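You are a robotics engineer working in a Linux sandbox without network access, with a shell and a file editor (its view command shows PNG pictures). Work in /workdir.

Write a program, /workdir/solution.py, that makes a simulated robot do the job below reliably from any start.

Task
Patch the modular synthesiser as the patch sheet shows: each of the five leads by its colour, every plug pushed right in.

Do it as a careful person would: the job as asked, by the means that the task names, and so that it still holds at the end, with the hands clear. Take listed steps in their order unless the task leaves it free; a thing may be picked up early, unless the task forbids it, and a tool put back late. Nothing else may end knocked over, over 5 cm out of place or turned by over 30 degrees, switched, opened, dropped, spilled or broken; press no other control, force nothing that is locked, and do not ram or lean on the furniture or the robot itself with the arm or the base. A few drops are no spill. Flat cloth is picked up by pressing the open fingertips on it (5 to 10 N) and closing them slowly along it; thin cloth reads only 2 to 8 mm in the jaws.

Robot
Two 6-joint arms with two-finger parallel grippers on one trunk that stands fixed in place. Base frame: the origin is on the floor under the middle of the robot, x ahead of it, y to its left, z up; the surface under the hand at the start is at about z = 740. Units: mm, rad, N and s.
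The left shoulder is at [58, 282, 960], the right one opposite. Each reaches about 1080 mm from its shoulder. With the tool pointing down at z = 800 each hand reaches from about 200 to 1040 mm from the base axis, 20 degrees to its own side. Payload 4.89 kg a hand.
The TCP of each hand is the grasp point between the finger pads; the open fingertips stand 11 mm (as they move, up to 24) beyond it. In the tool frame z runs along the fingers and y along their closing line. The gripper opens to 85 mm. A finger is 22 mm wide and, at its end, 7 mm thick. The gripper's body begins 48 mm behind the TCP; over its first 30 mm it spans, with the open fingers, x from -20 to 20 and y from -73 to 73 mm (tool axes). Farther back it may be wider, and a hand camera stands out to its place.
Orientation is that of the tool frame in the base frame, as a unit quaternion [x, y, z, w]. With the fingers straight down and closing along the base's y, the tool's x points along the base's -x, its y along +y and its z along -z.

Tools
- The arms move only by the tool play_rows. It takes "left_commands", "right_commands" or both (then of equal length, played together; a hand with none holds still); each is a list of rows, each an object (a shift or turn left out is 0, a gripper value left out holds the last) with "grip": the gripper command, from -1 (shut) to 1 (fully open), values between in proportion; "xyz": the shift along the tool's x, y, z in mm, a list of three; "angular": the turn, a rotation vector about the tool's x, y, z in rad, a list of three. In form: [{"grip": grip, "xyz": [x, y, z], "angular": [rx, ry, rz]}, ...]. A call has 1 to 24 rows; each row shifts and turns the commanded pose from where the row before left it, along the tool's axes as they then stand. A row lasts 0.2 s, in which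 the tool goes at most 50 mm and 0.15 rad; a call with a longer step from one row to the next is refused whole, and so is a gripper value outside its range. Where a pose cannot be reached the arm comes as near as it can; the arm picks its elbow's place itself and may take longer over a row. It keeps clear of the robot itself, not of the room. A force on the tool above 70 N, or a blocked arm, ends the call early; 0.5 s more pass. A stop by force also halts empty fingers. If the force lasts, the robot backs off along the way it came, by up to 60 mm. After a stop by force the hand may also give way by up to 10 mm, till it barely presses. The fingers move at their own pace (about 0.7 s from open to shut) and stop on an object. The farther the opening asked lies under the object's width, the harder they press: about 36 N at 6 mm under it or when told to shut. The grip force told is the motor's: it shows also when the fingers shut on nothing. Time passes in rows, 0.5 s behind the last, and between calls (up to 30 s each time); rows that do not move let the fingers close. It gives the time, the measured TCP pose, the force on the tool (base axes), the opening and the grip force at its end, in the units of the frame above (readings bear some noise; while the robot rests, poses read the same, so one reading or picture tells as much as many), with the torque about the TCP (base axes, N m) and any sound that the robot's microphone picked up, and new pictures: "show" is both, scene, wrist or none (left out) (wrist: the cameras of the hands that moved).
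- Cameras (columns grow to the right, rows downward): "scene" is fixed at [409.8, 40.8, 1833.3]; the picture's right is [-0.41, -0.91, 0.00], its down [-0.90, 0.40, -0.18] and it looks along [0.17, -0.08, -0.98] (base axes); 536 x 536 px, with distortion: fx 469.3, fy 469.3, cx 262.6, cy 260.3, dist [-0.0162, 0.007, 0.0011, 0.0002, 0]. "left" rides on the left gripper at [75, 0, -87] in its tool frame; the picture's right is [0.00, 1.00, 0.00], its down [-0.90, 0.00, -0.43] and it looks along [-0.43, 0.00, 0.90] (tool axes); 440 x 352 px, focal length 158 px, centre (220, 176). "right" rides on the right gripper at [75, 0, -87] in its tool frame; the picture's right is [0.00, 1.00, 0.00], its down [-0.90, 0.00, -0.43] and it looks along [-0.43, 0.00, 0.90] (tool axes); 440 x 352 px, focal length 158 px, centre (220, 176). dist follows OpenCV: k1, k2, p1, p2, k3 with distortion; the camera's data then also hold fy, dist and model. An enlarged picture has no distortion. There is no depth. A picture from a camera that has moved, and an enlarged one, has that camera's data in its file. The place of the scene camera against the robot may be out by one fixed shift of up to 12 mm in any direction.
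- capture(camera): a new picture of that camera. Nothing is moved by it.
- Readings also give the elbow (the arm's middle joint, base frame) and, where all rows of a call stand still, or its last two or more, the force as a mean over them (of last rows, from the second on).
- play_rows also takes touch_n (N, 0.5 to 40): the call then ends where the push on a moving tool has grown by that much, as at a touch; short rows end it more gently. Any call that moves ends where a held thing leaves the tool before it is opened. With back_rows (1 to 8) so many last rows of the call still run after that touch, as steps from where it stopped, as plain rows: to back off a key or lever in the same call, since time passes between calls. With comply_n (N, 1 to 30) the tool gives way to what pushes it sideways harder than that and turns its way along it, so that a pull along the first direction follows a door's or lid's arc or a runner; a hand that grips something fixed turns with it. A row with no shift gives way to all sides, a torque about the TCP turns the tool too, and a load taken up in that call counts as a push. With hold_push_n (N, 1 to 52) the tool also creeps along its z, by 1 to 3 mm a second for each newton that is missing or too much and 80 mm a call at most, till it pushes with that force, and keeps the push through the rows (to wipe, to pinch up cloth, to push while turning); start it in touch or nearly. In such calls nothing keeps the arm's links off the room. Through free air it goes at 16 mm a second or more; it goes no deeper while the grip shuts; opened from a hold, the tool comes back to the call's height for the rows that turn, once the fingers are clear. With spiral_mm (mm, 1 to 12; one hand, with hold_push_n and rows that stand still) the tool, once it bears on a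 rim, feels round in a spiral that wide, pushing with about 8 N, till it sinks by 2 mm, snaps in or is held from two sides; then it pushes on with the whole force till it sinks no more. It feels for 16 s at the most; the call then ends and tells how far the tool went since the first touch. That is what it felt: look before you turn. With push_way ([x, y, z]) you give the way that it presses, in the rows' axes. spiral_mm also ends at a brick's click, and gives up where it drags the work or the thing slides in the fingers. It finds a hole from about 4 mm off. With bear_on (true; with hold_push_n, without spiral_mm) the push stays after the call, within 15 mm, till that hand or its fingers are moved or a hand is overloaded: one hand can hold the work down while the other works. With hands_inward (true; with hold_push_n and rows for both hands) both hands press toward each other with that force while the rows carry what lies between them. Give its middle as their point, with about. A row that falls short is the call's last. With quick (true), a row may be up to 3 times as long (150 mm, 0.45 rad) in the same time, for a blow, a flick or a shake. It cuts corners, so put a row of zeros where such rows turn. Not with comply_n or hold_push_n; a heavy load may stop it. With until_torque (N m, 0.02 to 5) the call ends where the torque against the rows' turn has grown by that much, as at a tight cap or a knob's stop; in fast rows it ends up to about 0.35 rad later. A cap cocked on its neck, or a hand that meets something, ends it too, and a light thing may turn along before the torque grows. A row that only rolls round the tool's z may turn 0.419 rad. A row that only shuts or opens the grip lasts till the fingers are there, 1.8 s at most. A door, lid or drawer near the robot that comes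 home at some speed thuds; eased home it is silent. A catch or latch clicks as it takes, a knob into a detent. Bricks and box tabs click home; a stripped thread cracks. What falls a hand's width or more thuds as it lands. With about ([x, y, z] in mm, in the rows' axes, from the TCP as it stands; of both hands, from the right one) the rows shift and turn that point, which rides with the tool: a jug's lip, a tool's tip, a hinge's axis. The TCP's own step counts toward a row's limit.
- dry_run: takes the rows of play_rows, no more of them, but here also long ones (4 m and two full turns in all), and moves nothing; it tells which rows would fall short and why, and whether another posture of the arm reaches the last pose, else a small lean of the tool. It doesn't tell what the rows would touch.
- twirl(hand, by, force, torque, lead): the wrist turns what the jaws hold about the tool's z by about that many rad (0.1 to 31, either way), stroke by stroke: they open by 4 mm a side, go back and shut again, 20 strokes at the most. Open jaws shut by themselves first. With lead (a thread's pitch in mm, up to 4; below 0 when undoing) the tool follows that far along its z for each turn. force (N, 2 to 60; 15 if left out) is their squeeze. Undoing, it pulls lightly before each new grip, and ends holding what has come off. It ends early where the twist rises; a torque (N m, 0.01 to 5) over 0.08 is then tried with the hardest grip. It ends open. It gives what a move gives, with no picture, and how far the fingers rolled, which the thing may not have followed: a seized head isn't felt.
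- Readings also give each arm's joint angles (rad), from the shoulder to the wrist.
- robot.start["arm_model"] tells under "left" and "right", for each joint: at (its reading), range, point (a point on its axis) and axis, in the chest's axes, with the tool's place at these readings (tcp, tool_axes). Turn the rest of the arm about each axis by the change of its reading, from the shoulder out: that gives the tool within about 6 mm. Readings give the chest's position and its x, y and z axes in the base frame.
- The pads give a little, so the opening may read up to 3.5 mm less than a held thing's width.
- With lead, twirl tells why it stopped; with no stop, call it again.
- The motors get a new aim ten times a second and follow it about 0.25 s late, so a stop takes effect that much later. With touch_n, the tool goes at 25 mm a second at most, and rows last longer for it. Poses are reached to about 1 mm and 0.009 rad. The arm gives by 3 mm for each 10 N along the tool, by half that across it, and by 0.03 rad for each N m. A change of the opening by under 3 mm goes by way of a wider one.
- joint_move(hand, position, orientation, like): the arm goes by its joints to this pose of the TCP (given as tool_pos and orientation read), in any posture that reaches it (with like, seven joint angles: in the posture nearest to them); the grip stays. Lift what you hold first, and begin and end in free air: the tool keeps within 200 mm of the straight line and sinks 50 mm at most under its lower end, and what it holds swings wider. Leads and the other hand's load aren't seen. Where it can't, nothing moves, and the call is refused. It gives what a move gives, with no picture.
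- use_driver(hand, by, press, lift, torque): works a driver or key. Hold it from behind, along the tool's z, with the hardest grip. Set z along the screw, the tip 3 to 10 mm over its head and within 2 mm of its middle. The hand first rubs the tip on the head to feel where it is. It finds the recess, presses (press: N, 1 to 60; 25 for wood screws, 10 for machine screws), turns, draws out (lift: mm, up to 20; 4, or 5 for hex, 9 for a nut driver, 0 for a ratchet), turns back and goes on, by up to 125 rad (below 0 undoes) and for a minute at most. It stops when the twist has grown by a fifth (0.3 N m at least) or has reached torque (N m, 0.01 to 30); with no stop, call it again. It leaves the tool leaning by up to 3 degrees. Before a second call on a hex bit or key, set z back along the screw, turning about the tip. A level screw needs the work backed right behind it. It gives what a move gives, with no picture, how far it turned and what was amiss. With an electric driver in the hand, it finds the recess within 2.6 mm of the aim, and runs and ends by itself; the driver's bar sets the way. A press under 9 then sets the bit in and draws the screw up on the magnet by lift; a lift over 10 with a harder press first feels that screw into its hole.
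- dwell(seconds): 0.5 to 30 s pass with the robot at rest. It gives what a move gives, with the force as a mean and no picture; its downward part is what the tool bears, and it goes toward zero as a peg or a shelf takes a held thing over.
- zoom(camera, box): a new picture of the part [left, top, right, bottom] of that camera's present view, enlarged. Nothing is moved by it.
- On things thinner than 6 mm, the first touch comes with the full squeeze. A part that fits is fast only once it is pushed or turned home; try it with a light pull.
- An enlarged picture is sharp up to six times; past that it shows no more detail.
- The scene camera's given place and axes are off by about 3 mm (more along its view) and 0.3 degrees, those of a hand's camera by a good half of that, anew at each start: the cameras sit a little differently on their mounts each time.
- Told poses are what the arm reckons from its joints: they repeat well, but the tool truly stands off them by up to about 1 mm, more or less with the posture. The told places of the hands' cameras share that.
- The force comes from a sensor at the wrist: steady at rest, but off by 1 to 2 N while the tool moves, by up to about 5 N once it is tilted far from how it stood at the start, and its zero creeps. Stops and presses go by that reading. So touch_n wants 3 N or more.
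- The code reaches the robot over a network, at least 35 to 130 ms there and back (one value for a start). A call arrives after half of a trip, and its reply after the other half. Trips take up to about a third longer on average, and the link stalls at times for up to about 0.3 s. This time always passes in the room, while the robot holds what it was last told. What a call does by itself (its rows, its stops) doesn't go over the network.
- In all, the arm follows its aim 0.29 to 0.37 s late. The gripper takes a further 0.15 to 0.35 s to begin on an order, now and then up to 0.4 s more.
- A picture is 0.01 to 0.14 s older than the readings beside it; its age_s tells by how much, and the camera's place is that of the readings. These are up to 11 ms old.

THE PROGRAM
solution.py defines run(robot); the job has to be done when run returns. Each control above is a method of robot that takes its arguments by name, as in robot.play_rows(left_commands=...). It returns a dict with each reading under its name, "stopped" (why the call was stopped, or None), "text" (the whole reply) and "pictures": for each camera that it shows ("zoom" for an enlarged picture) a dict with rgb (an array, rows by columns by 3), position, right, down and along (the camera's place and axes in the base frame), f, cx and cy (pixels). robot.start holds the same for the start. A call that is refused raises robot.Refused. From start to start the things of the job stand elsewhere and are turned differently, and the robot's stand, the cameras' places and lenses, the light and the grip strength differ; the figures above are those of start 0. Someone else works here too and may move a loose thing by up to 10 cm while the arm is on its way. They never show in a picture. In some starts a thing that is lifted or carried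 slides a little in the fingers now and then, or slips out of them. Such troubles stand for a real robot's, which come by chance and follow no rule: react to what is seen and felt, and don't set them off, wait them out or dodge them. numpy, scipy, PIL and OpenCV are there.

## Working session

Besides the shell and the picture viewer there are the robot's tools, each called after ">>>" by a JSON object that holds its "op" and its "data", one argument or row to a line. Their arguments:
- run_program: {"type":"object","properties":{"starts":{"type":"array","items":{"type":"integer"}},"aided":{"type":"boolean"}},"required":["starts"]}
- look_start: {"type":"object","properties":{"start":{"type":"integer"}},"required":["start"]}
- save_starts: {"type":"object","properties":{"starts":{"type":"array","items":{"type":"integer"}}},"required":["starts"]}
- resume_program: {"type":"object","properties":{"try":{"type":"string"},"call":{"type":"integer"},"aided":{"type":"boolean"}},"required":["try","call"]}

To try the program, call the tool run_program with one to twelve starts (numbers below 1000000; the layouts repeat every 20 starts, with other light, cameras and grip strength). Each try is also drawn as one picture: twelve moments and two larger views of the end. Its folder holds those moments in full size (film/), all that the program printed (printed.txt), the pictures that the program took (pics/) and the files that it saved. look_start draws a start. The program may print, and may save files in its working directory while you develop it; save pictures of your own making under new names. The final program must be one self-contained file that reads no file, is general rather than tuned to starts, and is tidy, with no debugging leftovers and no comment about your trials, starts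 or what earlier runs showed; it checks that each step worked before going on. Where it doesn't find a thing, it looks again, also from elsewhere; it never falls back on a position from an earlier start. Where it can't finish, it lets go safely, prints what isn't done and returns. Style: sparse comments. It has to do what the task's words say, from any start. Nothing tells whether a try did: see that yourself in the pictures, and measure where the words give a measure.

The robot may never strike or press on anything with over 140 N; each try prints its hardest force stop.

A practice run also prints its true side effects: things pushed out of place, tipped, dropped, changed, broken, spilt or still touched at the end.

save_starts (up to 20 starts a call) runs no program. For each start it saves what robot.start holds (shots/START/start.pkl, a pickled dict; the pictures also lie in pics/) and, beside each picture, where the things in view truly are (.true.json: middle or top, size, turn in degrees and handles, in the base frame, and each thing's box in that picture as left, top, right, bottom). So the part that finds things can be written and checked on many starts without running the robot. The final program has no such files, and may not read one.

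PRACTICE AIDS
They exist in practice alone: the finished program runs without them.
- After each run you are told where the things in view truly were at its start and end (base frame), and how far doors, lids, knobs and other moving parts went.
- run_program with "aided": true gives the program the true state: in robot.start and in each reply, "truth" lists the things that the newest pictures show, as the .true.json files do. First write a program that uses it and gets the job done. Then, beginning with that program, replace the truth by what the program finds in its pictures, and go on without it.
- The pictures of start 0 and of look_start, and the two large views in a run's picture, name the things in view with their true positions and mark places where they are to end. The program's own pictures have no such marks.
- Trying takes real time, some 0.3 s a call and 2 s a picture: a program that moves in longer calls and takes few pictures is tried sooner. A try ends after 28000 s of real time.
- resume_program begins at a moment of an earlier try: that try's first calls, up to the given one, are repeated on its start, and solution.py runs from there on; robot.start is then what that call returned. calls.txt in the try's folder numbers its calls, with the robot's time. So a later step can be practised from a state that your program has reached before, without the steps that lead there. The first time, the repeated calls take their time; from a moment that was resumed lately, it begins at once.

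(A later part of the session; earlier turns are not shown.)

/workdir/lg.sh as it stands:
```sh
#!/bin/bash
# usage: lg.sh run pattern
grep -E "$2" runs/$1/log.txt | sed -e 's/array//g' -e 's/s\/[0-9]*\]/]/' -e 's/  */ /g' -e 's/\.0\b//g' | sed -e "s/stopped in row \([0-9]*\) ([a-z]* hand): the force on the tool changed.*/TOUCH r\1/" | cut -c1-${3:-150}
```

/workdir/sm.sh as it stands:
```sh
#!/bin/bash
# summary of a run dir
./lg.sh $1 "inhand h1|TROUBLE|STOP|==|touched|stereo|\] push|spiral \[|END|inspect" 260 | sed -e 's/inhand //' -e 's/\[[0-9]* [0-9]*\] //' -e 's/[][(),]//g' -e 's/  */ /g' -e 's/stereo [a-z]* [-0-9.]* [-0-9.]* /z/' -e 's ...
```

>>> {"op": "run_program", "data": {
  "starts": [20,25,51,34,28,36,39,49],
  "aided": true
}}

```text
start 20: the program ran to its end; ended at 424 s after 355 calls; force stops 0; side effects: none; picture: runs/019_start20/film.png
truly, at the start (base frame, mm): yellow patch lead middle [543.0, -167.0, 742.0]; yellow patch plug middle [647.0, -120.0, 745.0], turned 104.0 degrees; yellow patch plug middle [657.0, -157.0, 745.0], turned 104.0 degrees; green patch lead middle [643.0, 392.0, 742.0]; green patch plug middle [754.0, 367.0, 745.0], turned 68.0 degrees; green patch plug middle [740.0, 331.0, 745.0], turned 68.0 degrees; blue patch lead middle [594.0, -343.0, 742.0]; blue patch plug middle [704.0, -373.0, 745.0], turned 65.0 degrees; blue patch plug middle [688.0, -408.0, 745.0], turned 65.0 degrees; red patch lead middle [538.0, 253.0, 742.0]; red patch plug middle [640.0, 302.0, 745.0], turned 106.0 degrees; red patch plug middle [651.0, 265.0, 745.0], turned 106.0 degrees; white patch lead middle [741.0, -215.0, 742.0]; white patch plug middle [843.0, -265.0, 745.0], turned 54.0 degrees; white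 patch plug middle [821.0, -296.0, 745.0], turned 54.0 degrees; modular synthesiser middle [784.0, 34.0, 812.0], turned -84.0 degrees
truly, at the end (base frame, mm): yellow patch lead middle [606.0, 152.0, 767.0]; yellow patch plug middle [716.0, 133.0, 782.0], turned 97.0 degrees; yellow patch plug middle [708.0, 194.0, 782.0], turned -84.0 degrees; green patch lead middle [609.0, 106.0, 761.0]; green patch plug middle [712.0, 164.0, 782.0], turned 97.0 degrees; green patch plug middle [722.0, 73.0, 782.0], turned 97.0 degrees; blue patch lead middle [628.0, 11.0, 770.0]; blue patch plug middle [737.0, -48.0, 782.0], turned -83.0 degrees; blue patch plug middle [719.0, 103.0, 782.0], turned 97.0 degrees; red patch lead middle [621.0, 10.0, 765.0]; red patch plug middle [730.0, 12.0, 782.0], turned 97.0 degrees; red patch plug middle [726.0, 42.0, 782.0], turned -86.0 degrees; white patch lead middle [630.0, -63.0, 769.0]; white patch plug middle [741.0, -78.0, 782.0], turned -85.0 degrees; white patch plug middle [734.0, -18.0, 782.0], turned 97.0 degrees
All five leads are patched.

start 25: the program ran to its end; ended at 669 s after 546 calls; force stops 0; side effects: none; picture: runs/019_start25/film.png
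truly, at the start (base frame, mm): yellow patch lead middle [643.0, -167.0, 744.0]; yellow patch plug middle [755.0, -147.0, 745.0], turned 90.0 degrees; yellow patch plug middle [755.0, -185.0, 745.0], turned 90.0 degrees; green patch lead middle [763.0, 480.0, 742.0]; blue patch lead middle [746.0, -270.0, 742.0]; blue patch plug middle [845.0, -212.0, 745.0], turned 107.0 degrees; blue patch plug middle [856.0, -248.0, 745.0], turned 107.0 degrees; red patch lead middle [745.0, 279.0, 742.0]; red patch plug middle [833.0, 351.0, 745.0], turned 120.0 degrees; red patch plug middle [852.0, 318.0, 745.0], turned 120.0 degrees; white patch lead middle [589.0, -179.0, 743.0]; white patch plug middle [692.0, -229.0, 745.0], turned 57.0 degrees; white patch plug middle [670.0, -257.0, 745.0], turned 58.0 degrees; modular synthesiser middle [745.0, 71.0, 812.0], turned -91.0 degrees
truly, at the end (base frame, mm): yellow patch lead middle [458.0, 36.0, 742.0]; yellow patch plug middle [545.0, -41.0, 745.0], turned 36.0 degrees; yellow patch plug middle [465.0, -87.0, 745.0], turned 10.0 degrees; green patch lead middle [584.0, 169.0, 761.0]; green patch plug middle [694.0, 212.0, 782.0], turned 88.0 degrees; green patch plug middle [691.0, 120.0, 782.0], turned 88.0 degrees; blue patch lead middle [600.0, 53.0, 766.0]; blue patch plug middle [686.0, -2.0, 782.0], turned 88.0 degrees; blue patch plug middle [692.0, 151.0, 782.0], turned 88.0 degrees; red patch lead middle [582.0, 87.0, 766.0]; red patch plug middle [688.0, 59.0, 782.0], turned 88.0 degrees; red patch plug middle [689.0, 90.0, 782.0], turned -92.0 degrees; white patch lead middle [579.0, 7.0, 769.0]; white patch plug middle [683.0, -32.0, 782.0], turned -87.0 degrees; white patch plug middle [687.0, 29.0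, 782.0], turned 88.0 degrees
Trying again: the left arm was stopped: stopped in row 2 (left hand): the force on the tool changed by as much as was asked; the commanded pose now lies on the row's line, as far along as the tool got.
Trying again: no place for the yellow lead is in reach.
Trying again: no place for the yellow lead is in reach.
Trying again: no place for the yellow lead is in reach.
Trying again: no place for the yellow lead is in reach.
Trying again: no place for the yellow lead is in reach.
Trying again: no place for the yellow lead is in reach.
Trying again: no place for the yellow lead is in reach.
Not patched: yellow.

start 51: the program ran to its end; ended at 524 s after 390 calls; force stops 0; side effects: none; picture: runs/019_start51/film.png
truly, at the start (base frame, mm): yellow patch lead middle [513.0, -95.0, 742.0]; yellow patch plug middle [625.0, -77.0, 745.0], turned 89.0 degrees; yellow patch plug middle [625.0, -115.0, 745.0], turned 89.0 degrees; green patch lead middle [471.0, 395.0, 742.0]; green patch plug middle [581.0, 369.0, 745.0], turned 67.0 degrees; green patch plug middle [567.0, 334.0, 745.0], turned 67.0 degrees; blue patch lead middle [709.0, -301.0, 742.0]; blue patch plug middle [808.0, -364.0, 745.0], turned 65.0 degrees; red patch lead middle [666.0, 231.0, 743.0]; red patch plug middle [764.0, 289.0, 745.0], turned 111.0 degrees; red patch plug middle [778.0, 253.0, 745.0], turned 111.0 degrees; white patch lead middle [723.0, -220.0, 742.0]; modular synthesiser middle [725.0, 20.0, 812.0], turned -90.0 degrees
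truly, at the end (base frame, mm): yellow patch lead middle [561.0, 154.0, 762.0]; yellow patch plug middle [666.0, 126.0, 782.0], turned 90.0 degrees; yellow patch plug middle [666.0, 187.0, 782.0], turned 90.0 degrees; green patch lead middle [558.0, 109.0, 760.0]; green patch plug middle [666.0, 157.0, 782.0], turned 90.0 degrees; green patch plug middle [667.0, 65.0, 782.0], turned 90.0 degrees; blue patch lead middle [573.0, 21.0, 766.0]; blue patch plug middle [666.0, -57.0, 782.0], turned 90.0 degrees; blue patch plug middle [666.0, 96.0, 782.0], turned 91.0 degrees; red patch lead middle [561.0, 11.0, 759.0]; red patch plug middle [667.0, 4.0, 782.0], turned 90.0 degrees; red patch plug middle [666.0, 35.0, 782.0], turned 90.0 degrees; white patch lead middle [560.0, -56.0, 767.0]; white patch plug middle [666.0, -87.0, 782.0], turned -83.0 degrees; white patch plug middle [666.0, -26.0, 782.0], turned 90.0 degrees; red mixer knob middle [540.0, 565.0, 749.0], turned -156.0 degrees
All five leads are patched.

start 34: the program ran to its end; ended at 425 s after 377 calls; force stops 0; side effects: none; picture: runs/019_start34/film.png
truly, at the start (base frame, mm): yellow patch lead middle [582.0, -83.0, 742.0]; yellow patch plug middle [694.0, -61.0, 745.0], turned 92.0 degrees; yellow patch plug middle [695.0, -99.0, 745.0], turned 92.0 degrees; green patch lead middle [699.0, 422.0, 742.0]; green patch plug middle [800.0, 469.0, 745.0], turned 111.0 degrees; blue patch lead middle [621.0, -320.0, 742.0]; blue patch plug middle [724.0, -272.0, 745.0], turned 106.0 degrees; blue patch plug middle [735.0, -308.0, 745.0], turned 106.0 degrees; red patch lead middle [539.0, 342.0, 742.0]; red patch plug middle [644.0, 385.0, 745.0], turned 103.0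 degrees; red patch plug middle [652.0, 348.0, 745.0], turned 103.0 degrees; white patch lead middle [544.0, -239.0, 742.0]; white patch plug middle [631.0, -166.0, 745.0], turned 120.0 degrees; white patch plug middle [650.0, -199.0, 745.0], turned 120.0 degrees
truly, at the end (base frame, mm): yellow patch lead middle [637.0, 263.0, 768.0]; yellow patch plug middle [743.0, 231.0, 782.0], turned 89.0 degrees; yellow patch plug middle [745.0, 292.0, 782.0], turned -91.0 degrees; green patch lead middle [642.0, 214.0, 761.0]; green patch plug middle [742.0, 170.0, 782.0], turned 88.0 degrees; green patch plug middle [744.0, 262.0, 782.0], turned 89.0 degrees; blue patch lead middle [636.0, 129.0, 764.0]; blue patch plug middle [743.0, 201.0, 782.0], turned 89.0 degrees; blue patch plug middle [739.0, 48.0, 782.0], turned 88.0 degrees; red patch lead middle [632.0, 128.0, 763.0]; red patch plug middle [740.0, 109.0, 782.0], turned -91.0 degrees; red patch plug middle [741.0, 140.0, 782.0], turned -91.0 degrees; white patch lead middle [630.0, 53.0, 763.0]; white patch plug middle [740.0, 79.0, 782.0], turned 88.0 degrees; white patch plug middle [738.0, 18.0, 782.0], turned 89.0 degrees
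All five leads are patched.

start 28: the program ran to its end; ended at 516 s after 428 calls; force stops 0; side effects: none; picture: runs/019_start28/film.png
truly, at the start (base frame, mm): yellow patch lead middle [600.0, -202.0, 742.0]; yellow patch plug middle [714.0, -198.0, 745.0], turned 82.0 degrees; yellow patch plug middle [709.0, -235.0, 745.0], turned 82.0 degrees; green patch lead middle [673.0, 432.0, 742.0]; green patch plug middle [777.0, 387.0, 745.0], turned 57.0 degrees; blue patch lead middle [552.0, -402.0, 742.0]; blue patch plug middle [651.0, -346.0, 745.0], turned 110.0 degrees; blue patch plug middle [664.0, -381.0, 745.0], turned 110.0 degrees; red patch lead middle [590.0, 259.0, 742.0]; red patch plug middle [697.0, 298.0, 745.0], turned 100.0 degrees; red patch plug middle [704.0, 261.0, 745.0], turned 100.0 degrees; white patch lead middle [689.0, -299.0, 742.0]; modular synthesiser middle [705.0, 23.0, 812.0], turned -91.0 degrees
truly, at the end (base frame, mm): yellow patch lead middle [542.0, 162.0, 765.0]; yellow patch plug middle [649.0, 192.0, 782.0], turned -88.0 degrees; yellow patch plug middle [647.0, 131.0, 782.0], turned -91.0 degrees; green patch lead middle [539.0, 117.0, 760.0]; green patch plug middle [648.0, 162.0, 782.0], turned 89.0 degrees; green patch plug middle [646.0, 70.0, 782.0], turned 89.0 degrees; blue patch lead middle [541.0, 27.0, 763.0]; blue patch plug middle [647.0, 101.0, 782.0], turned 89.0 degrees; blue patch plug middle [643.0, -52.0, 782.0], turned 88.0 degrees; red patch lead middle [538.0, 32.0, 765.0]; red patch plug middle [645.0, 40.0, 782.0], turned -92.0 degrees; red patch plug middle [645.0, 9.0, 782.0], turned -91.0 degrees; white patch lead middle [536.0, -61.0, 767.0]; white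 patch plug middle [643.0, -82.0, 782.0], turned -90.0 degrees; white patch plug middle [643.0, -21.0, 782.0], turned 89.0 degrees; red mixer knob middle [540.0, 565.0, 749.0], turned -156.0 degrees
All five leads are patched.

start 36: the program ran to its end; ended at 419 s after 360 calls; force stops 0; side effects: none; picture: runs/019_start36/film.png
truly, at the start (base frame, mm): yellow patch lead middle [548.0, -138.0, 742.0]; yellow patch plug middle [653.0, -95.0, 745.0], turned 103.0 degrees; yellow patch plug middle [662.0, -132.0, 745.0], turned 103.0 degrees; green patch lead middle [715.0, 329.0, 745.0]; blue patch lead middle [771.0, -155.0, 742.0]; blue patch plug middle [883.0, -176.0, 745.0], turned 70.0 degrees; blue patch plug middle [870.0, -212.0, 745.0], turned 70.0 degrees; red patch lead middle [605.0, 385.0, 742.0]; red patch plug middle [715.0, 353.0, 745.0], turned 64.0 degrees; red patch plug middle [698.0, 319.0, 745.0], turned 64.0 degrees; white patch lead middle [573.0, -254.0, 742.0]; white patch plug middle [685.0, -235.0, 745.0], turned 90.0 degrees; white patch plug middle [686.0, -273.0, 745.0], turned 90.0 degrees; red mixer knob middle [645.0, 562.0, 749.0], turned -112.0 degrees; blue mixer knob middle [590.0, 562.0, 749.0], turned -147.0 degrees; white fader cap middle [700.0, 562.0, 747.0], turned -86.0 degrees
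truly, at the end (base frame, mm): yellow patch lead middle [636.0, 215.0, 762.0]; yellow patch plug middle [739.0, 182.0, 782.0], turned 87.0 degrees; yellow patch plug middle [742.0, 243.0, 782.0], turned 88.0 degrees; green patch lead middle [637.0, 175.0, 769.0]; blue patch lead middle [632.0, 76.0, 773.0]; red patch lead middle [626.0, 79.0, 761.0]; red patch plug middle [736.0, 91.0, 782.0], turned 88.0 degrees; red patch plug middle [734.0, 60.0, 782.0], turned 88.0 degrees; white patch lead middle [628.0, 7.0, 761.0]; white patch plug middle [730.0, -31.0, 782.0], turned 87.0 degrees; white patch plug middle [733.0, 30.0, 782.0], turned 88.0 degrees
All five leads are patched.

start 39: the program ran to its end; ended at 461 s after 400 calls; force stops 0; side effects: none; picture: runs/019_start39/film.png
truly, at the start (base frame, mm): yellow patch lead middle [539.0, -116.0, 742.0]; yellow patch plug middle [651.0, -141.0, 745.0], turned 68.0 degrees; yellow patch plug middle [636.0, -176.0, 745.0], turned 68.0 degrees; green patch lead middle [600.0, 426.0, 742.0]; green patch plug middle [714.0, 431.0, 745.0], turned 83.0 degrees; green patch plug middle [709.0, 393.0, 745.0], turned 83.0 degrees; blue patch lead middle [647.0, -323.0, 742.0]; blue patch plug middle [760.0, -308.0, 745.0], turned 88.0 degrees; blue patch plug middle [759.0, -346.0, 745.0], turned 88.0 degrees; red patch lead middle [611.0, 280.0, 742.0]; red patch plug middle [710.0, 337.0, 745.0], turned 110.0 degrees; red patch plug middle [723.0, 301.0, 745.0], turned 110.0 degrees; white patch lead middle [641.0, -204.0, 742.0]; white patch plug middle [755.0, -216.0, 745.0], turned 72.0 degrees; white patch plug middle [743.0, -252.0, 745.0], turned 72.0 degrees
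truly, at the end (base frame, mm): yellow patch lead middle [595.0, 206.0, 764.0]; yellow patch plug middle [704.0, 181.0, 782.0], turned -90.0 degrees; yellow patch plug middle [705.0, 242.0, 782.0], turned -90.0 degrees; green patch lead middle [596.0, 163.0, 761.0]; green patch plug middle [705.0, 211.0, 782.0], turned 90.0 degrees; green patch plug middle [705.0, 120.0, 782.0], turned 90.0 degrees; blue patch lead middle [599.0, 74.0, 768.0]; blue patch plug middle [705.0, 150.0, 782.0], turned 90.0 degrees; blue patch plug middle [704.0, -2.0, 782.0], turned 90.0 degrees; red patch lead middle [597.0, 69.0, 763.0]; red patch plug middle [704.0, 59.0, 782.0], turned 90.0 degrees; red patch plug middle [704.0, 89.0, 782.0], turned -92.0 degrees; white patch lead middle [598.0, 1.0, 768.0]; white patch plug middle [704.0, -33.0, 782.0], turned -89.0 degrees; white patch plug middle [704.0, 28.0, 782.0], turned 90.0 degrees
All five leads are patched.

start 49: the program ran to its end; ended at 772 s after 565 calls; force stops 0; side effects: none; picture: runs/019_start49/film.png
truly, at the start (base frame, mm): yellow patch lead middle [570.0, -215.0, 742.0]; yellow patch plug middle [657.0, -141.0, 745.0], turned 121.0 degrees; yellow patch plug middle [676.0, -173.0, 745.0], turned 121.0 degrees; green patch lead middle [726.0, 420.0, 742.0]; green patch plug middle [839.0, 429.0, 745.0], turned 85.0 degrees; green patch plug middle [836.0, 391.0, 745.0], turned 85.0 degrees; blue patch lead middle [646.0, -358.0, 742.0]; blue patch plug middle [756.0, -325.0, 745.0], turned 97.0 degrees; blue patch plug middle [760.0, -363.0, 745.0], turned 97.0 degrees; red patch lead middle [772.0, 273.0, 742.0]; red patch plug middle [857.0, 348.0, 745.0], turned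 121.0 degrees; red patch plug middle [877.0, 315.0, 745.0], turned 122.0 degrees; white patch lead middle [698.0, -287.0, 742.0]; white patch plug middle [792.0, -222.0, 745.0], turned 115.0 degrees; white patch plug middle [808.0, -257.0, 745.0], turned 115.0 degrees; red mixer knob middle [645.0, 562.0, 749.0], turned -112.0 degrees
truly, at the end (base frame, mm): yellow patch lead middle [618.0, 222.0, 767.0]; yellow patch plug middle [724.0, 188.0, 782.0], turned 89.0 degrees; yellow patch plug middle [726.0, 250.0, 782.0], turned -94.0 degrees; green patch lead middle [616.0, 174.0, 760.0]; green patch plug middle [725.0, 219.0, 782.0], turned 89.0 degrees; green patch plug middle [723.0, 128.0, 782.0], turned 88.0 degrees; blue patch lead middle [617.0, 86.0, 761.0]; blue patch plug middle [723.0, 158.0, 782.0], turned 89.0 degrees; blue patch plug middle [719.0, 6.0, 782.0], turned 88.0 degrees; red patch lead middle [612.0, 80.0, 762.0]; red patch plug middle [721.0, 97.0, 782.0], turned 88.0 degrees; red patch plug middle [720.0, 67.0, 782.0], turned 89.0 degrees; white patch lead middle [610.0, 8.0, 762.0]; white patch plug middle [720.0, 36.0, 782.0], turned 88.0 degrees; white patch plug middle [718.0, -25.0, 782.0], turned 89.0 degrees
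Trying again: the plug did not snap into jack 2.
Trying again: the left arm was stopped: out of reach.
Trying again: the right arm was stopped: out of reach.
Trying again: the right arm was stopped: out of reach.
All five leads are patched.
```

```bash
cd /workdir; ./sm.sh 019_start25 170; ./lg.sh 019_start25 "." 170 | grep -B12 -A8 -m1 TROUBLE; echo; ./sm.sh 019_start49 230
```

```text
== begin green True 8.3 842. 412. 740. -29 | z745.8 pitch 0.1 -0. 0.7 -0.8 0 0 | h1 -0.9 0.5 -0.4 0 90 | touched 4 3.7  | push 0.8 F-7.7 snap | 
== finish green 1 | z745.5 pitch 0.5 0.3 -0.5 -0.4 0 0 | h1 -1.3 0.8 -1.2 1 90 | touched 1 3.6  | push 0.7 F-9.4  | push 3.8 F-7.2 snap | 
== begin red False -6.2 826. 300. 744. -151 | 
!! TROUBLE the left arm was stopped: TOUCH r2 | 
== begin red True 3.3 829. 350. 740. 16 | z746.1 pitch 0.5 0.3 0.6 -1. 0 0 | h1 0.2 0.3 -0.5 -1 90 | touched 6 3.8  | push 0.4 F-8.6 snap | 
== finish red 5 | z747.6 pitch 5.4 -0.4 0.2 -0.6 -6 5 | h1 -1.3 1.1 -0.1 3 89 | touched 5 2.9  | push 1. F-7.7 snap | 
== begin blue True 5.5 846. -251. 740. 17 | z744.8 pitch -1.6 0.9 0.4 -0. 0 0 | h1 1.9 -0.1 0.8 0 92 | touched 3 5.6  | push -0.2 F-8.7 snap | 
== finish blue 8 | z746.2 pitch 1.2 -1. -0.1 -0.9 0 0 | h1 -0.1 0.5 -0.7 0 88 | touched 8 3.8  | push 0.4 F-8.5 snap | 
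== begin white True 5.3 660. -251. 740. -32 | z746.9 pitch 0.7 2.4 0.4 -1.8 0 0 | h1 2.6 -0.1 -0.1 0 90 | touched 7 5.7  | push -1. F-8.6 snap | 
== finish white 9 | z744.3 pitch -3.7 0.3 -0.5 0.1 2 0 | h1 0.1 0. 0.5 34 94 | touched 9 4.1  | push -0.3 F-9.7  | 
== begin yellow False 3.6 617. -164. 744. 12 | 
== begin yellow True 4.4 458. -74. 740. -83 | z745.5 pitch 1 1.2 -0.1 -0.4 0 0 | 
!! TROUBLE no place for the yellow lead is in reach | 
== begin yellow True 3.8 537. -30. 740. -54 | z744.6 pitch -1.4 0.6 -0.2 0.2 -1 0 | 
!! TROUBLE no place for the yellow lead is in reach | 
== begin yellow True 3.4 459. -75. 740. -83 | z744.9 pitch 0.4 0.7 -0.4 0.1 1 0 | 
!! TROUBLE no place for the yellow lead is in reach | 
== begin yellow True 2.9 459. -75. 740. -82 | z745.9 pitch 1.3 1.7 -1.1 -0.8 0 0 | 
!! TROUBLE no place for the yellow lead is in reach | 
== begin yellow True 2.3 537. -30. 740. -54 | z745. pitch -1.7 1.1 -0.4 -0.2 0 0 | 
!! TROUBLE no place for the yellow lead is in reach | 
== begin yellow True 1.9 460. -75. 740. -81 | z745.6 pitch 1.2 1.4 -1. -0.4 1 0 | 
!! TROUBLE no place for the yellow lead is in reach | 
== begin yellow True 1.4 460. -74. 740. -80 | z745.4 pitch 0.7 0.4 -0.9 -0.2 0 0 | 
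!! TROUBLE no place for the yellow lead is in reach | inspect {1: 0.8 3: 1 4: 1.2 5: 1 6: 0.9 7: 1.1 8: 1.1 9: -0.4} | 
END 'yellow' 'y' -137.4 9.5 -37.7 'y' -215.6 11.1 -37.7 'b' 2 8 -0.7 'b' 2 3 -0.7 'r' 1.6 6 -0.7 'r' 1.4 5 -0.7 'w' 0.1 9 -0.7 'w' 1.8 7 -0.7 | 

[92 102] . l 2 [828.4 301.5 788.5] -151 F [-1.1 0.7 0.4] gap 11.6 
[93 104] . l 3 [828.1 301.5 772.9] -151 F [-1.3 2.3 0.6] gap 11.6 {'touch_n': 6} 
[94 106] . l 9 [828.2 300.3 766.5] -151 F [-1.5 1.3 1.4] gap 11.6 {'touch_n': 4} TOUCH r8
[94 106] touch height -0.2 rise 0
[95 107] . l 1 [828.1 300.3 766.5] -151 F [-1.3 1.7 1. ] gap 2.4 
[96 112] . r 19 [648. 11.5 879.4] -1 F [ 0.9 -1.5 0.7] gap 0 
[97 115] . r 12 [669.6 10.5 880.9] -1 F [-1.4 -2. -0.4] gap 0 {'touch_n': 4} TOUCH r12
[98 118] . r 13 [703. 9.8 907.3] -1 F [-7.1 -1.7 -2.2] gap 0 
[99 122] . l 3 [811.3 356.9 776.6] -151 F [-0.8 1.7 1.4] gap 2.4 {'touch_n': 6} 
[100 127] . r 24 [ 408.2 -210.1 983.6] -1 F [-0.4 0.1 -1. ] gap 0 
[101 130] . r 9 [ 259. -597.8 980.6] -20 F [-0.3 0. -0.9] gap 0 
[102 132] . l 24 [809.8 355. 800. ] -151 F [-4. -1.1 -0.2] gap 2.4 {'touch_n': 7} TOUCH r2
[102 132] !! TROUBLE the left arm was stopped: TOUCH r2
[103 133] . l 3 [828.2 301.9 834.6] -151 F [-7.4 -0.5 -4.3] gap 2.4 
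[104 136] . l 13 [831.7 302.3 772.5] -151 F [-1.1 1.7 1.1] gap 2.4 {'touch_n': 6} 
[105 138] . l 1 [831.2 302.3 772.2] -151 F [-1.8 1.4 1. ] gap 10.4 
[106 140] . l 3 [861.1 319.3 832.5] -151 F [-1.1 1.7 0.7] gap 10.4 
[107 145] . l 24 [ 704.6 333.2 1223.4] -2 F [-0.2 0.7 -0.5] gap 85.2 
[119 145] keep k018_plan
[119 145] plug red [841.4 353. 745. ] 16 [0.97 0.9 0.77 0.99]
[119 145] plug red [876.1 310.2 745. ] 13 [0.94 0.85 0.83 0.92]


== begin green True 8.5 825. 392. 740. -5 | z745.8 pitch -0.6 1.2 -0.6 -0.9 0 0 | h1 1.8 0.2 0.3 0 91 | touched 4 4.7  | push -0.1 F-7.5 snap | 
== finish green 1 | z746. pitch 0.2 2. -0.4 -0.9 0 0 | h1 2.3 0.6 -0.4 1 90 | touched 1 5.9  | push -0.7 F-7.7  | push 1.1 F-9.4  | h1 1.9 0.8 -0.7 1 88 | touched 1 5.2  | push -1. F-8.9  | push 1.5 F-8.9  | 
!! TROUBLE the plug did not snap into jack 2 | 
== finish green 1 | z745.3 pitch 0.6 2.9 0. -0.3 0 0 | h1 3.4 0.8 -0.7 1 89 | touched 1 6.9  | push -1.3 F-9.1 snap | 
== begin red False -6 831. 332. 744. -149 | 
== begin blue True 8.5 742. -327. 740. 8 | z745.6 pitch 0.3 1.8 -0.2 -0.5 0 0 | h1 1.4 0. -0.1 1 90 | touched 3 4.9  | push -0.2 F-10.1 snap | 
== finish blue 8 | z745.1 pitch -0.8 1. 0.4 -0.3 0 0 | h1 -0.1 -0.6 1.3 0 93 | touched 8 12.9  | spiral -2.4 -0.5 -0.9  | push 1.8 F-14.5 snap | 
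== begin white True 8.5 779. -226. 740. 21 | z745.6 pitch -0.1 0.5 -0.7 -0.7 -1 0 | h1 0.3 0.2 0.3 0 90 | touched 7 4.2  | push -0. F-9.9 snap | 
== finish white 9 | z745.6 pitch -1.9 1.8 0.7 -0.8 0 0 | h1 0.8 -0.3 0.3 1 92 | touched 9 5  | push -0.3 F-9.9 snap | 
== begin yellow True 8.4 664. -179. 740. 27 | z745.5 pitch 0.2 1.5 -0.1 -0.5 0 0 | h1 0.8 0. 0.3 1 90 | touched 0 5.4  | push -0.8 F-9.7 snap | 
== finish yellow 2 | 
== unplug yellow 0 | inspect {0: -0.2 1: -0 3: -0.3 4: 0.2 7: 0.7 8: 0.9 9: 0.8} | 
!! TROUBLE the left arm was stopped: out of reach | 
!! TROUBLE the right arm was stopped: out of reach | 
== begin red False -3 597. -42. 744. 28 | 
!! TROUBLE the right arm was stopped: out of reach | 
== begin red True 6 456. -30. 740. 153 | z746. pitch -2.3 1.1 0.5 -0.4 1 -3 | h1 0.9 -0.1 1.2 1 89 | touched 5 5  | push -0.6 F-10.8 snap | 
== finish red 6 | z746. pitch 0.3 1.6 0.9 -1. 0 0 | h1 1.3 0.5 0.5 0 90 | touched 6 6.2  | push -1.4 F-10. snap | 
== begin yellow False -0.4 546. 299. 744. -2 | 
== begin yellow True 3.5 504. 258. 740. 80 | z745. pitch -0.9 1.4 -0.1 -0.1 0 0 | h1 2. 0.3 0.1 1 94 | touched 2 14.8  | spiral -3.2 -0.7 0.3  | push 0.9 F-10.9 snap | 
== finish yellow 0 | z747.8 pitch 5.8 2.1 -0.4 -1. -7 5 | h1 2.7 0.5 -1. 3 89 | touched 0 6.5  | push -2. F-10. snap | inspect {0: -0.4 1: -0.1 2: 0.1 3: -0 4: 0.5 5: -0.3 6: 0.2 7: 0.4 8: 0.9 9: 0.7} | 
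END 'y' 0.5 2 -0.3 'y' 0.6 -0 -0.3 'g' 0.6 1 -0.3 'g' 1.3 4 -0.3 'b' 0.4 3 -0.3 'b' 0.9 8 -0.3 'r' 0.2 5 -0.3 'r' 0.1 6 -0.3 'w' 1 7 -0.3 'w' 0.8 9 -0.3 | 
```

```bash
cd /workdir; ./lg.sh 019_start49 "." 330 | grep -B7 -A2 "TROUBLE the .* arm" | grep -v keep; ./lg.sh 019_start49 "." 200 | grep -A22 "== finish yellow 2" | grep -v "^\[[0-9 ]*\] \. "
```

```text
[344 449] . r 5 [675.1 250.5 864.7] -2 F [-1. -0.6 0.1] gap 17.7 
[345 451] . r 2 [699.1 251.5 821.6] -1 F [-1. -0.8 0.1] gap 17.7 
[346 453] . r 6 [710.5 250. 803.8] -2 F [-1.6 -0.3 0.3] gap 17.7 {'touch_n': 6} 
[347 456] . r 1 [710.4 250.1 803.6] -2 F [-1.2 -0.6 2.4] gap 9.9 
[348 458] . r 7 [679.7 251. 803.4] -2 F [-0.7 -0.5 0.1] gap 9.9 pop 
[349 461] . l 21 [421.9 231.6 979.5] 0 F [-0.5 -0.3 0.3] gap 0 ['left hand out of reach, approached as far as the arm can: row 12 (row 12: the arm would meet the other arm; short by 26 mm and 0.087 rad)']
[350 462] . l 24 [444.6 224.7 970.9] 0 F [0.1 0.5 0.1] gap 0 ['left hand out of reach, approached as far as the arm can: row 1 (row 1: the arm would meet the other arm; short by 17 mm and 0.035 rad)']
[350 462] !! TROUBLE the left arm was stopped: out of reach
[351 463] . r 8 [679.3 251.3 803.1] -2 F [-1.7 -0.2 0. ] gap 9.9 ['right hand out of reach, approached as far as the arm can: row 1 (row 1: the arm would meet the other arm; short by 25 mm and 0 rad)']
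[352 465] . r 1 [679.3 251.3 803.1] -2 F [-1.6 -0.6 -0.1] gap 18 
[353 466] . r 3 [679.3 251.3 803.1] -2 F [-1.4 -0.3 -0.1] gap 18 ['right hand out of reach, approached as far as the arm can: row 1 (row 1: the arm would meet the other arm; short by 23 mm and 0 rad)']
[353 466] !! TROUBLE the right arm was stopped: out of reach
[354 469] . r 14 [ 688.1 -158.3 1219.8] -1 F [ 0.6 -0.5 0.4] gap 84.7 
--
[369 478] . r 3 [594.9 -44.2 772.5] 28 F [-1.3 -0.1 1.3] gap 11.2 {'touch_n': 6} 
[370 480] . r 8 [595. -44.2 766.4] 28 F [-1.3 -0.4 1.3] gap 11.2 {'touch_n': 4} TOUCH r7
[370 480] touch height -0.3 rise 0
[371 481] . r 1 [595. -44.2 766.4] 28 F [-1.2 -1. 1. ] gap 2.7 
[372 485] . r 16 [ 534.1 -42.3 1190.1] -2 F [-1.5 -0.7 -0.3] gap 2.7 
[373 487] . r 6 [ 463.8 -131. 1190.4] -1 F [-1.3 -0.2 -0.1] gap 2.7 
[374 492] . r 21 [470.9 165.7 818.6] -2 F [-1.6 -0.4 0.4] gap 2.7 ['right hand out of reach, approached as far as the arm can: row 19 (row 19: the arm would meet the other arm; short by 9 mm and 0 rad)']
[374 492] !! TROUBLE the right arm was stopped: out of reach
[375 494] . r 9 [595.6 -43.2 837.5] 29 F [-1.5 0.2 0.4] gap 3.1 
[376 498] . r 14 [594.9 -43.8 768.8] 28 F [-1.3 -0.2 0.8] gap 3.1 {'touch_n': 6} 
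[321 433] == finish yellow 2
[326 436] keep k063_plan
[326 436] plug yellow [540.2 89.9 745. ] -97 [0.99 0.95 0.84 0.99]
[326 436] hold right [542. 102. 740.] room 8.5 clear 103 turn -140 True 0
[326 436] plug yellow [540.2 89.9 745. ] -97 [0.99 0.95 0.84 0.99]
[326 436] hold left [542. 102. 740.] room 8.5 clear 103 turn -90 True 0
[339 439] keep k064_plan
[339 439] plug yellow [540.2 92.4 745. ] -97 [0.95 0.82 0.8 0.96]
[339 439] hold right [542. 105. 740.] room 8.5 clear 103 turn -140 True 0
[339 439] plug yellow [540.2 92.4 745. ] -97 [0.95 0.82 0.8 0.96]
[339 439] hold left [542. 105. 740.] room 8.5 clear 103 turn -90 True 0
[339 439] == unplug yellow 0
[341 444] keep k065_final
[343 446] keep k066_final
[343 446] inspect {0: -0.2, 1: -0, 3: -0.3, 4: 0.2, 7: 0.7, 8: 0.9, 9: 0.8}
```

```bash
cd /workdir && ./lg.sh 019_start49 "." 170 | grep -B28 -m1 "TROUBLE" | grep -v keep; echo; ./lg.sh 019_start25 "." 170 | grep -B5 -A7 "touched 9"
```

```text
[69 81] inhand h1 [(([ 2.3, 0.6, -0.4]), 1, 90)]
[70 83] . l 5 [685.5 218.5 805.8] -1 F [0.9 0.6 1.6] gap 9.9 
[71 86] . l 12 [699.7 217.4 804.8] -1 F [ 1.7 0.5 -0.4] gap 9.9 {'touch_n': 7} TOUCH r11
[71 86] touched 1 5.9 
[72 87] . l 2 [705. 217.8 804.5] -1 F [-7.7 2.6 0. ] gap 9.9 
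[72 87] push 8.5 [ -0.7 137.4 41.5] [-7.7 2.6 0. ] 
[73 88] . l 1 [704.8 217.8 804.6] -1 F [-3.8 2. -0.7] gap 9.9 
[74 89] . l 1 [706.8 217.7 804.5] -1 F [-9.4 2.1 0.9] gap 9.9 
[74 89] push 4.5 [ 1.1 137.3 41.5] [-9.4 2.1 0.9] 
[75 90] . l 1 [706.5 217.6 804.6] -1 F [-4.1 2.2 -0.3] gap 9.9 
[76 91] . l 4 [685.9 217.8 805.5] -1 F [1.3 0.7 0.8] gap 9.5 
[77 93] . l 4 [661.1 233.5 862.4] -1 F [0.3 1.5 0.2] gap 9.5 
[78 93] fit_panel [ 0.91 0.65 0.05 -0.1 ] max 0.07 [[0, 1, 2, 3]]
[79 93] inhand h1 [(([ 1.9, 0.8, -0.7]), 1, 88)]
[80 95] . l 5 [686.6 218.8 805.4] -1 F [0. 0.8 0.6] gap 9.5 
[81 98] . l 12 [701.6 218.4 805.1] -1 F [ 3.7 -0.4 0. ] gap 9.5 {'touch_n': 7} TOUCH r10
[81 98] touched 1 5.2 
[82 99] . l 2 [706. 219.2 805. ] -1 F [-8.9 1.5 1.1] gap 9.5 
[82 99] push 8.5 [ -1. 138. 41.9] [-8.9 1.5 1.1] 
[83 100] . l 1 [705.6 219.2 804.9] -1 F [-4.6 0.6 0.8] gap 9.5 
[84 101] . l 1 [708.5 218.9 804.6] -1 F [-8.9 3.5 1. ] gap 9.5 
[84 101] push 4.5 [ 1.5 137.7 41.5] [-8.9 3.5 1. ] 
[85 102] . l 1 [708.3 218.9 804.5] -1 F [-4.2 1.2 0.4] gap 9.5 
[86 103] . l 4 [687.3 219. 805. ] -1 F [1.2 1.2 0.2] gap 9.5 
[87 105] . l 3 [646.2 219.8 864.5] -1 F [1.2 1.6 0.5] gap 9.5 
[87 105] !! TROUBLE the plug did not snap into jack 2

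[330 472] fit_panel [-0.06 -0.19 -0.07 0.03] max 0.14 [[9, 10, 11]]
[331 472] keep k061_h1
[331 472] inhand h1 [(([0.1, 0. , 0.5]), 34, 94)]
[332 474] . r 5 [648.1 -30.3 804.7] -2 F [-0.3 -0.2 0.6] gap 10 
[333 477] . r 12 [663.9 -31.2 802.3] -2 F [ 1.5 0.4 -0.5] gap 10 {'touch_n': 7} TOUCH r11
[333 477] touched 9 4.1 
[334 478] . r 2 [667.9 -31.1 803.1] -2 F [-9.7 -1.9 0.1] gap 10 
[334 478] push 8.5 [ -0.3 -106.6 40.3] [-9.7 -1.9 0.1] 
[335 479] . r 1 [668. -31.2 803.1] -2 F [-5.7 -1.4 -1. ] gap 10 snap 
[336 481] . r 1 [668. -31.2 803.1] -2 F [-0.2 -1. 0. ] gap 17.6 
[337 482] . r 3 [634.8 -29.5 863.8] -2 F [-0.1 -0.4 -0.1] gap 17.6 
[338 485] . r 10 [ 686.1 -184.8 1221.5] -2 F [-0.9 0.4 -0.2] gap 84.8 
[350 485] keep k062_plan
```

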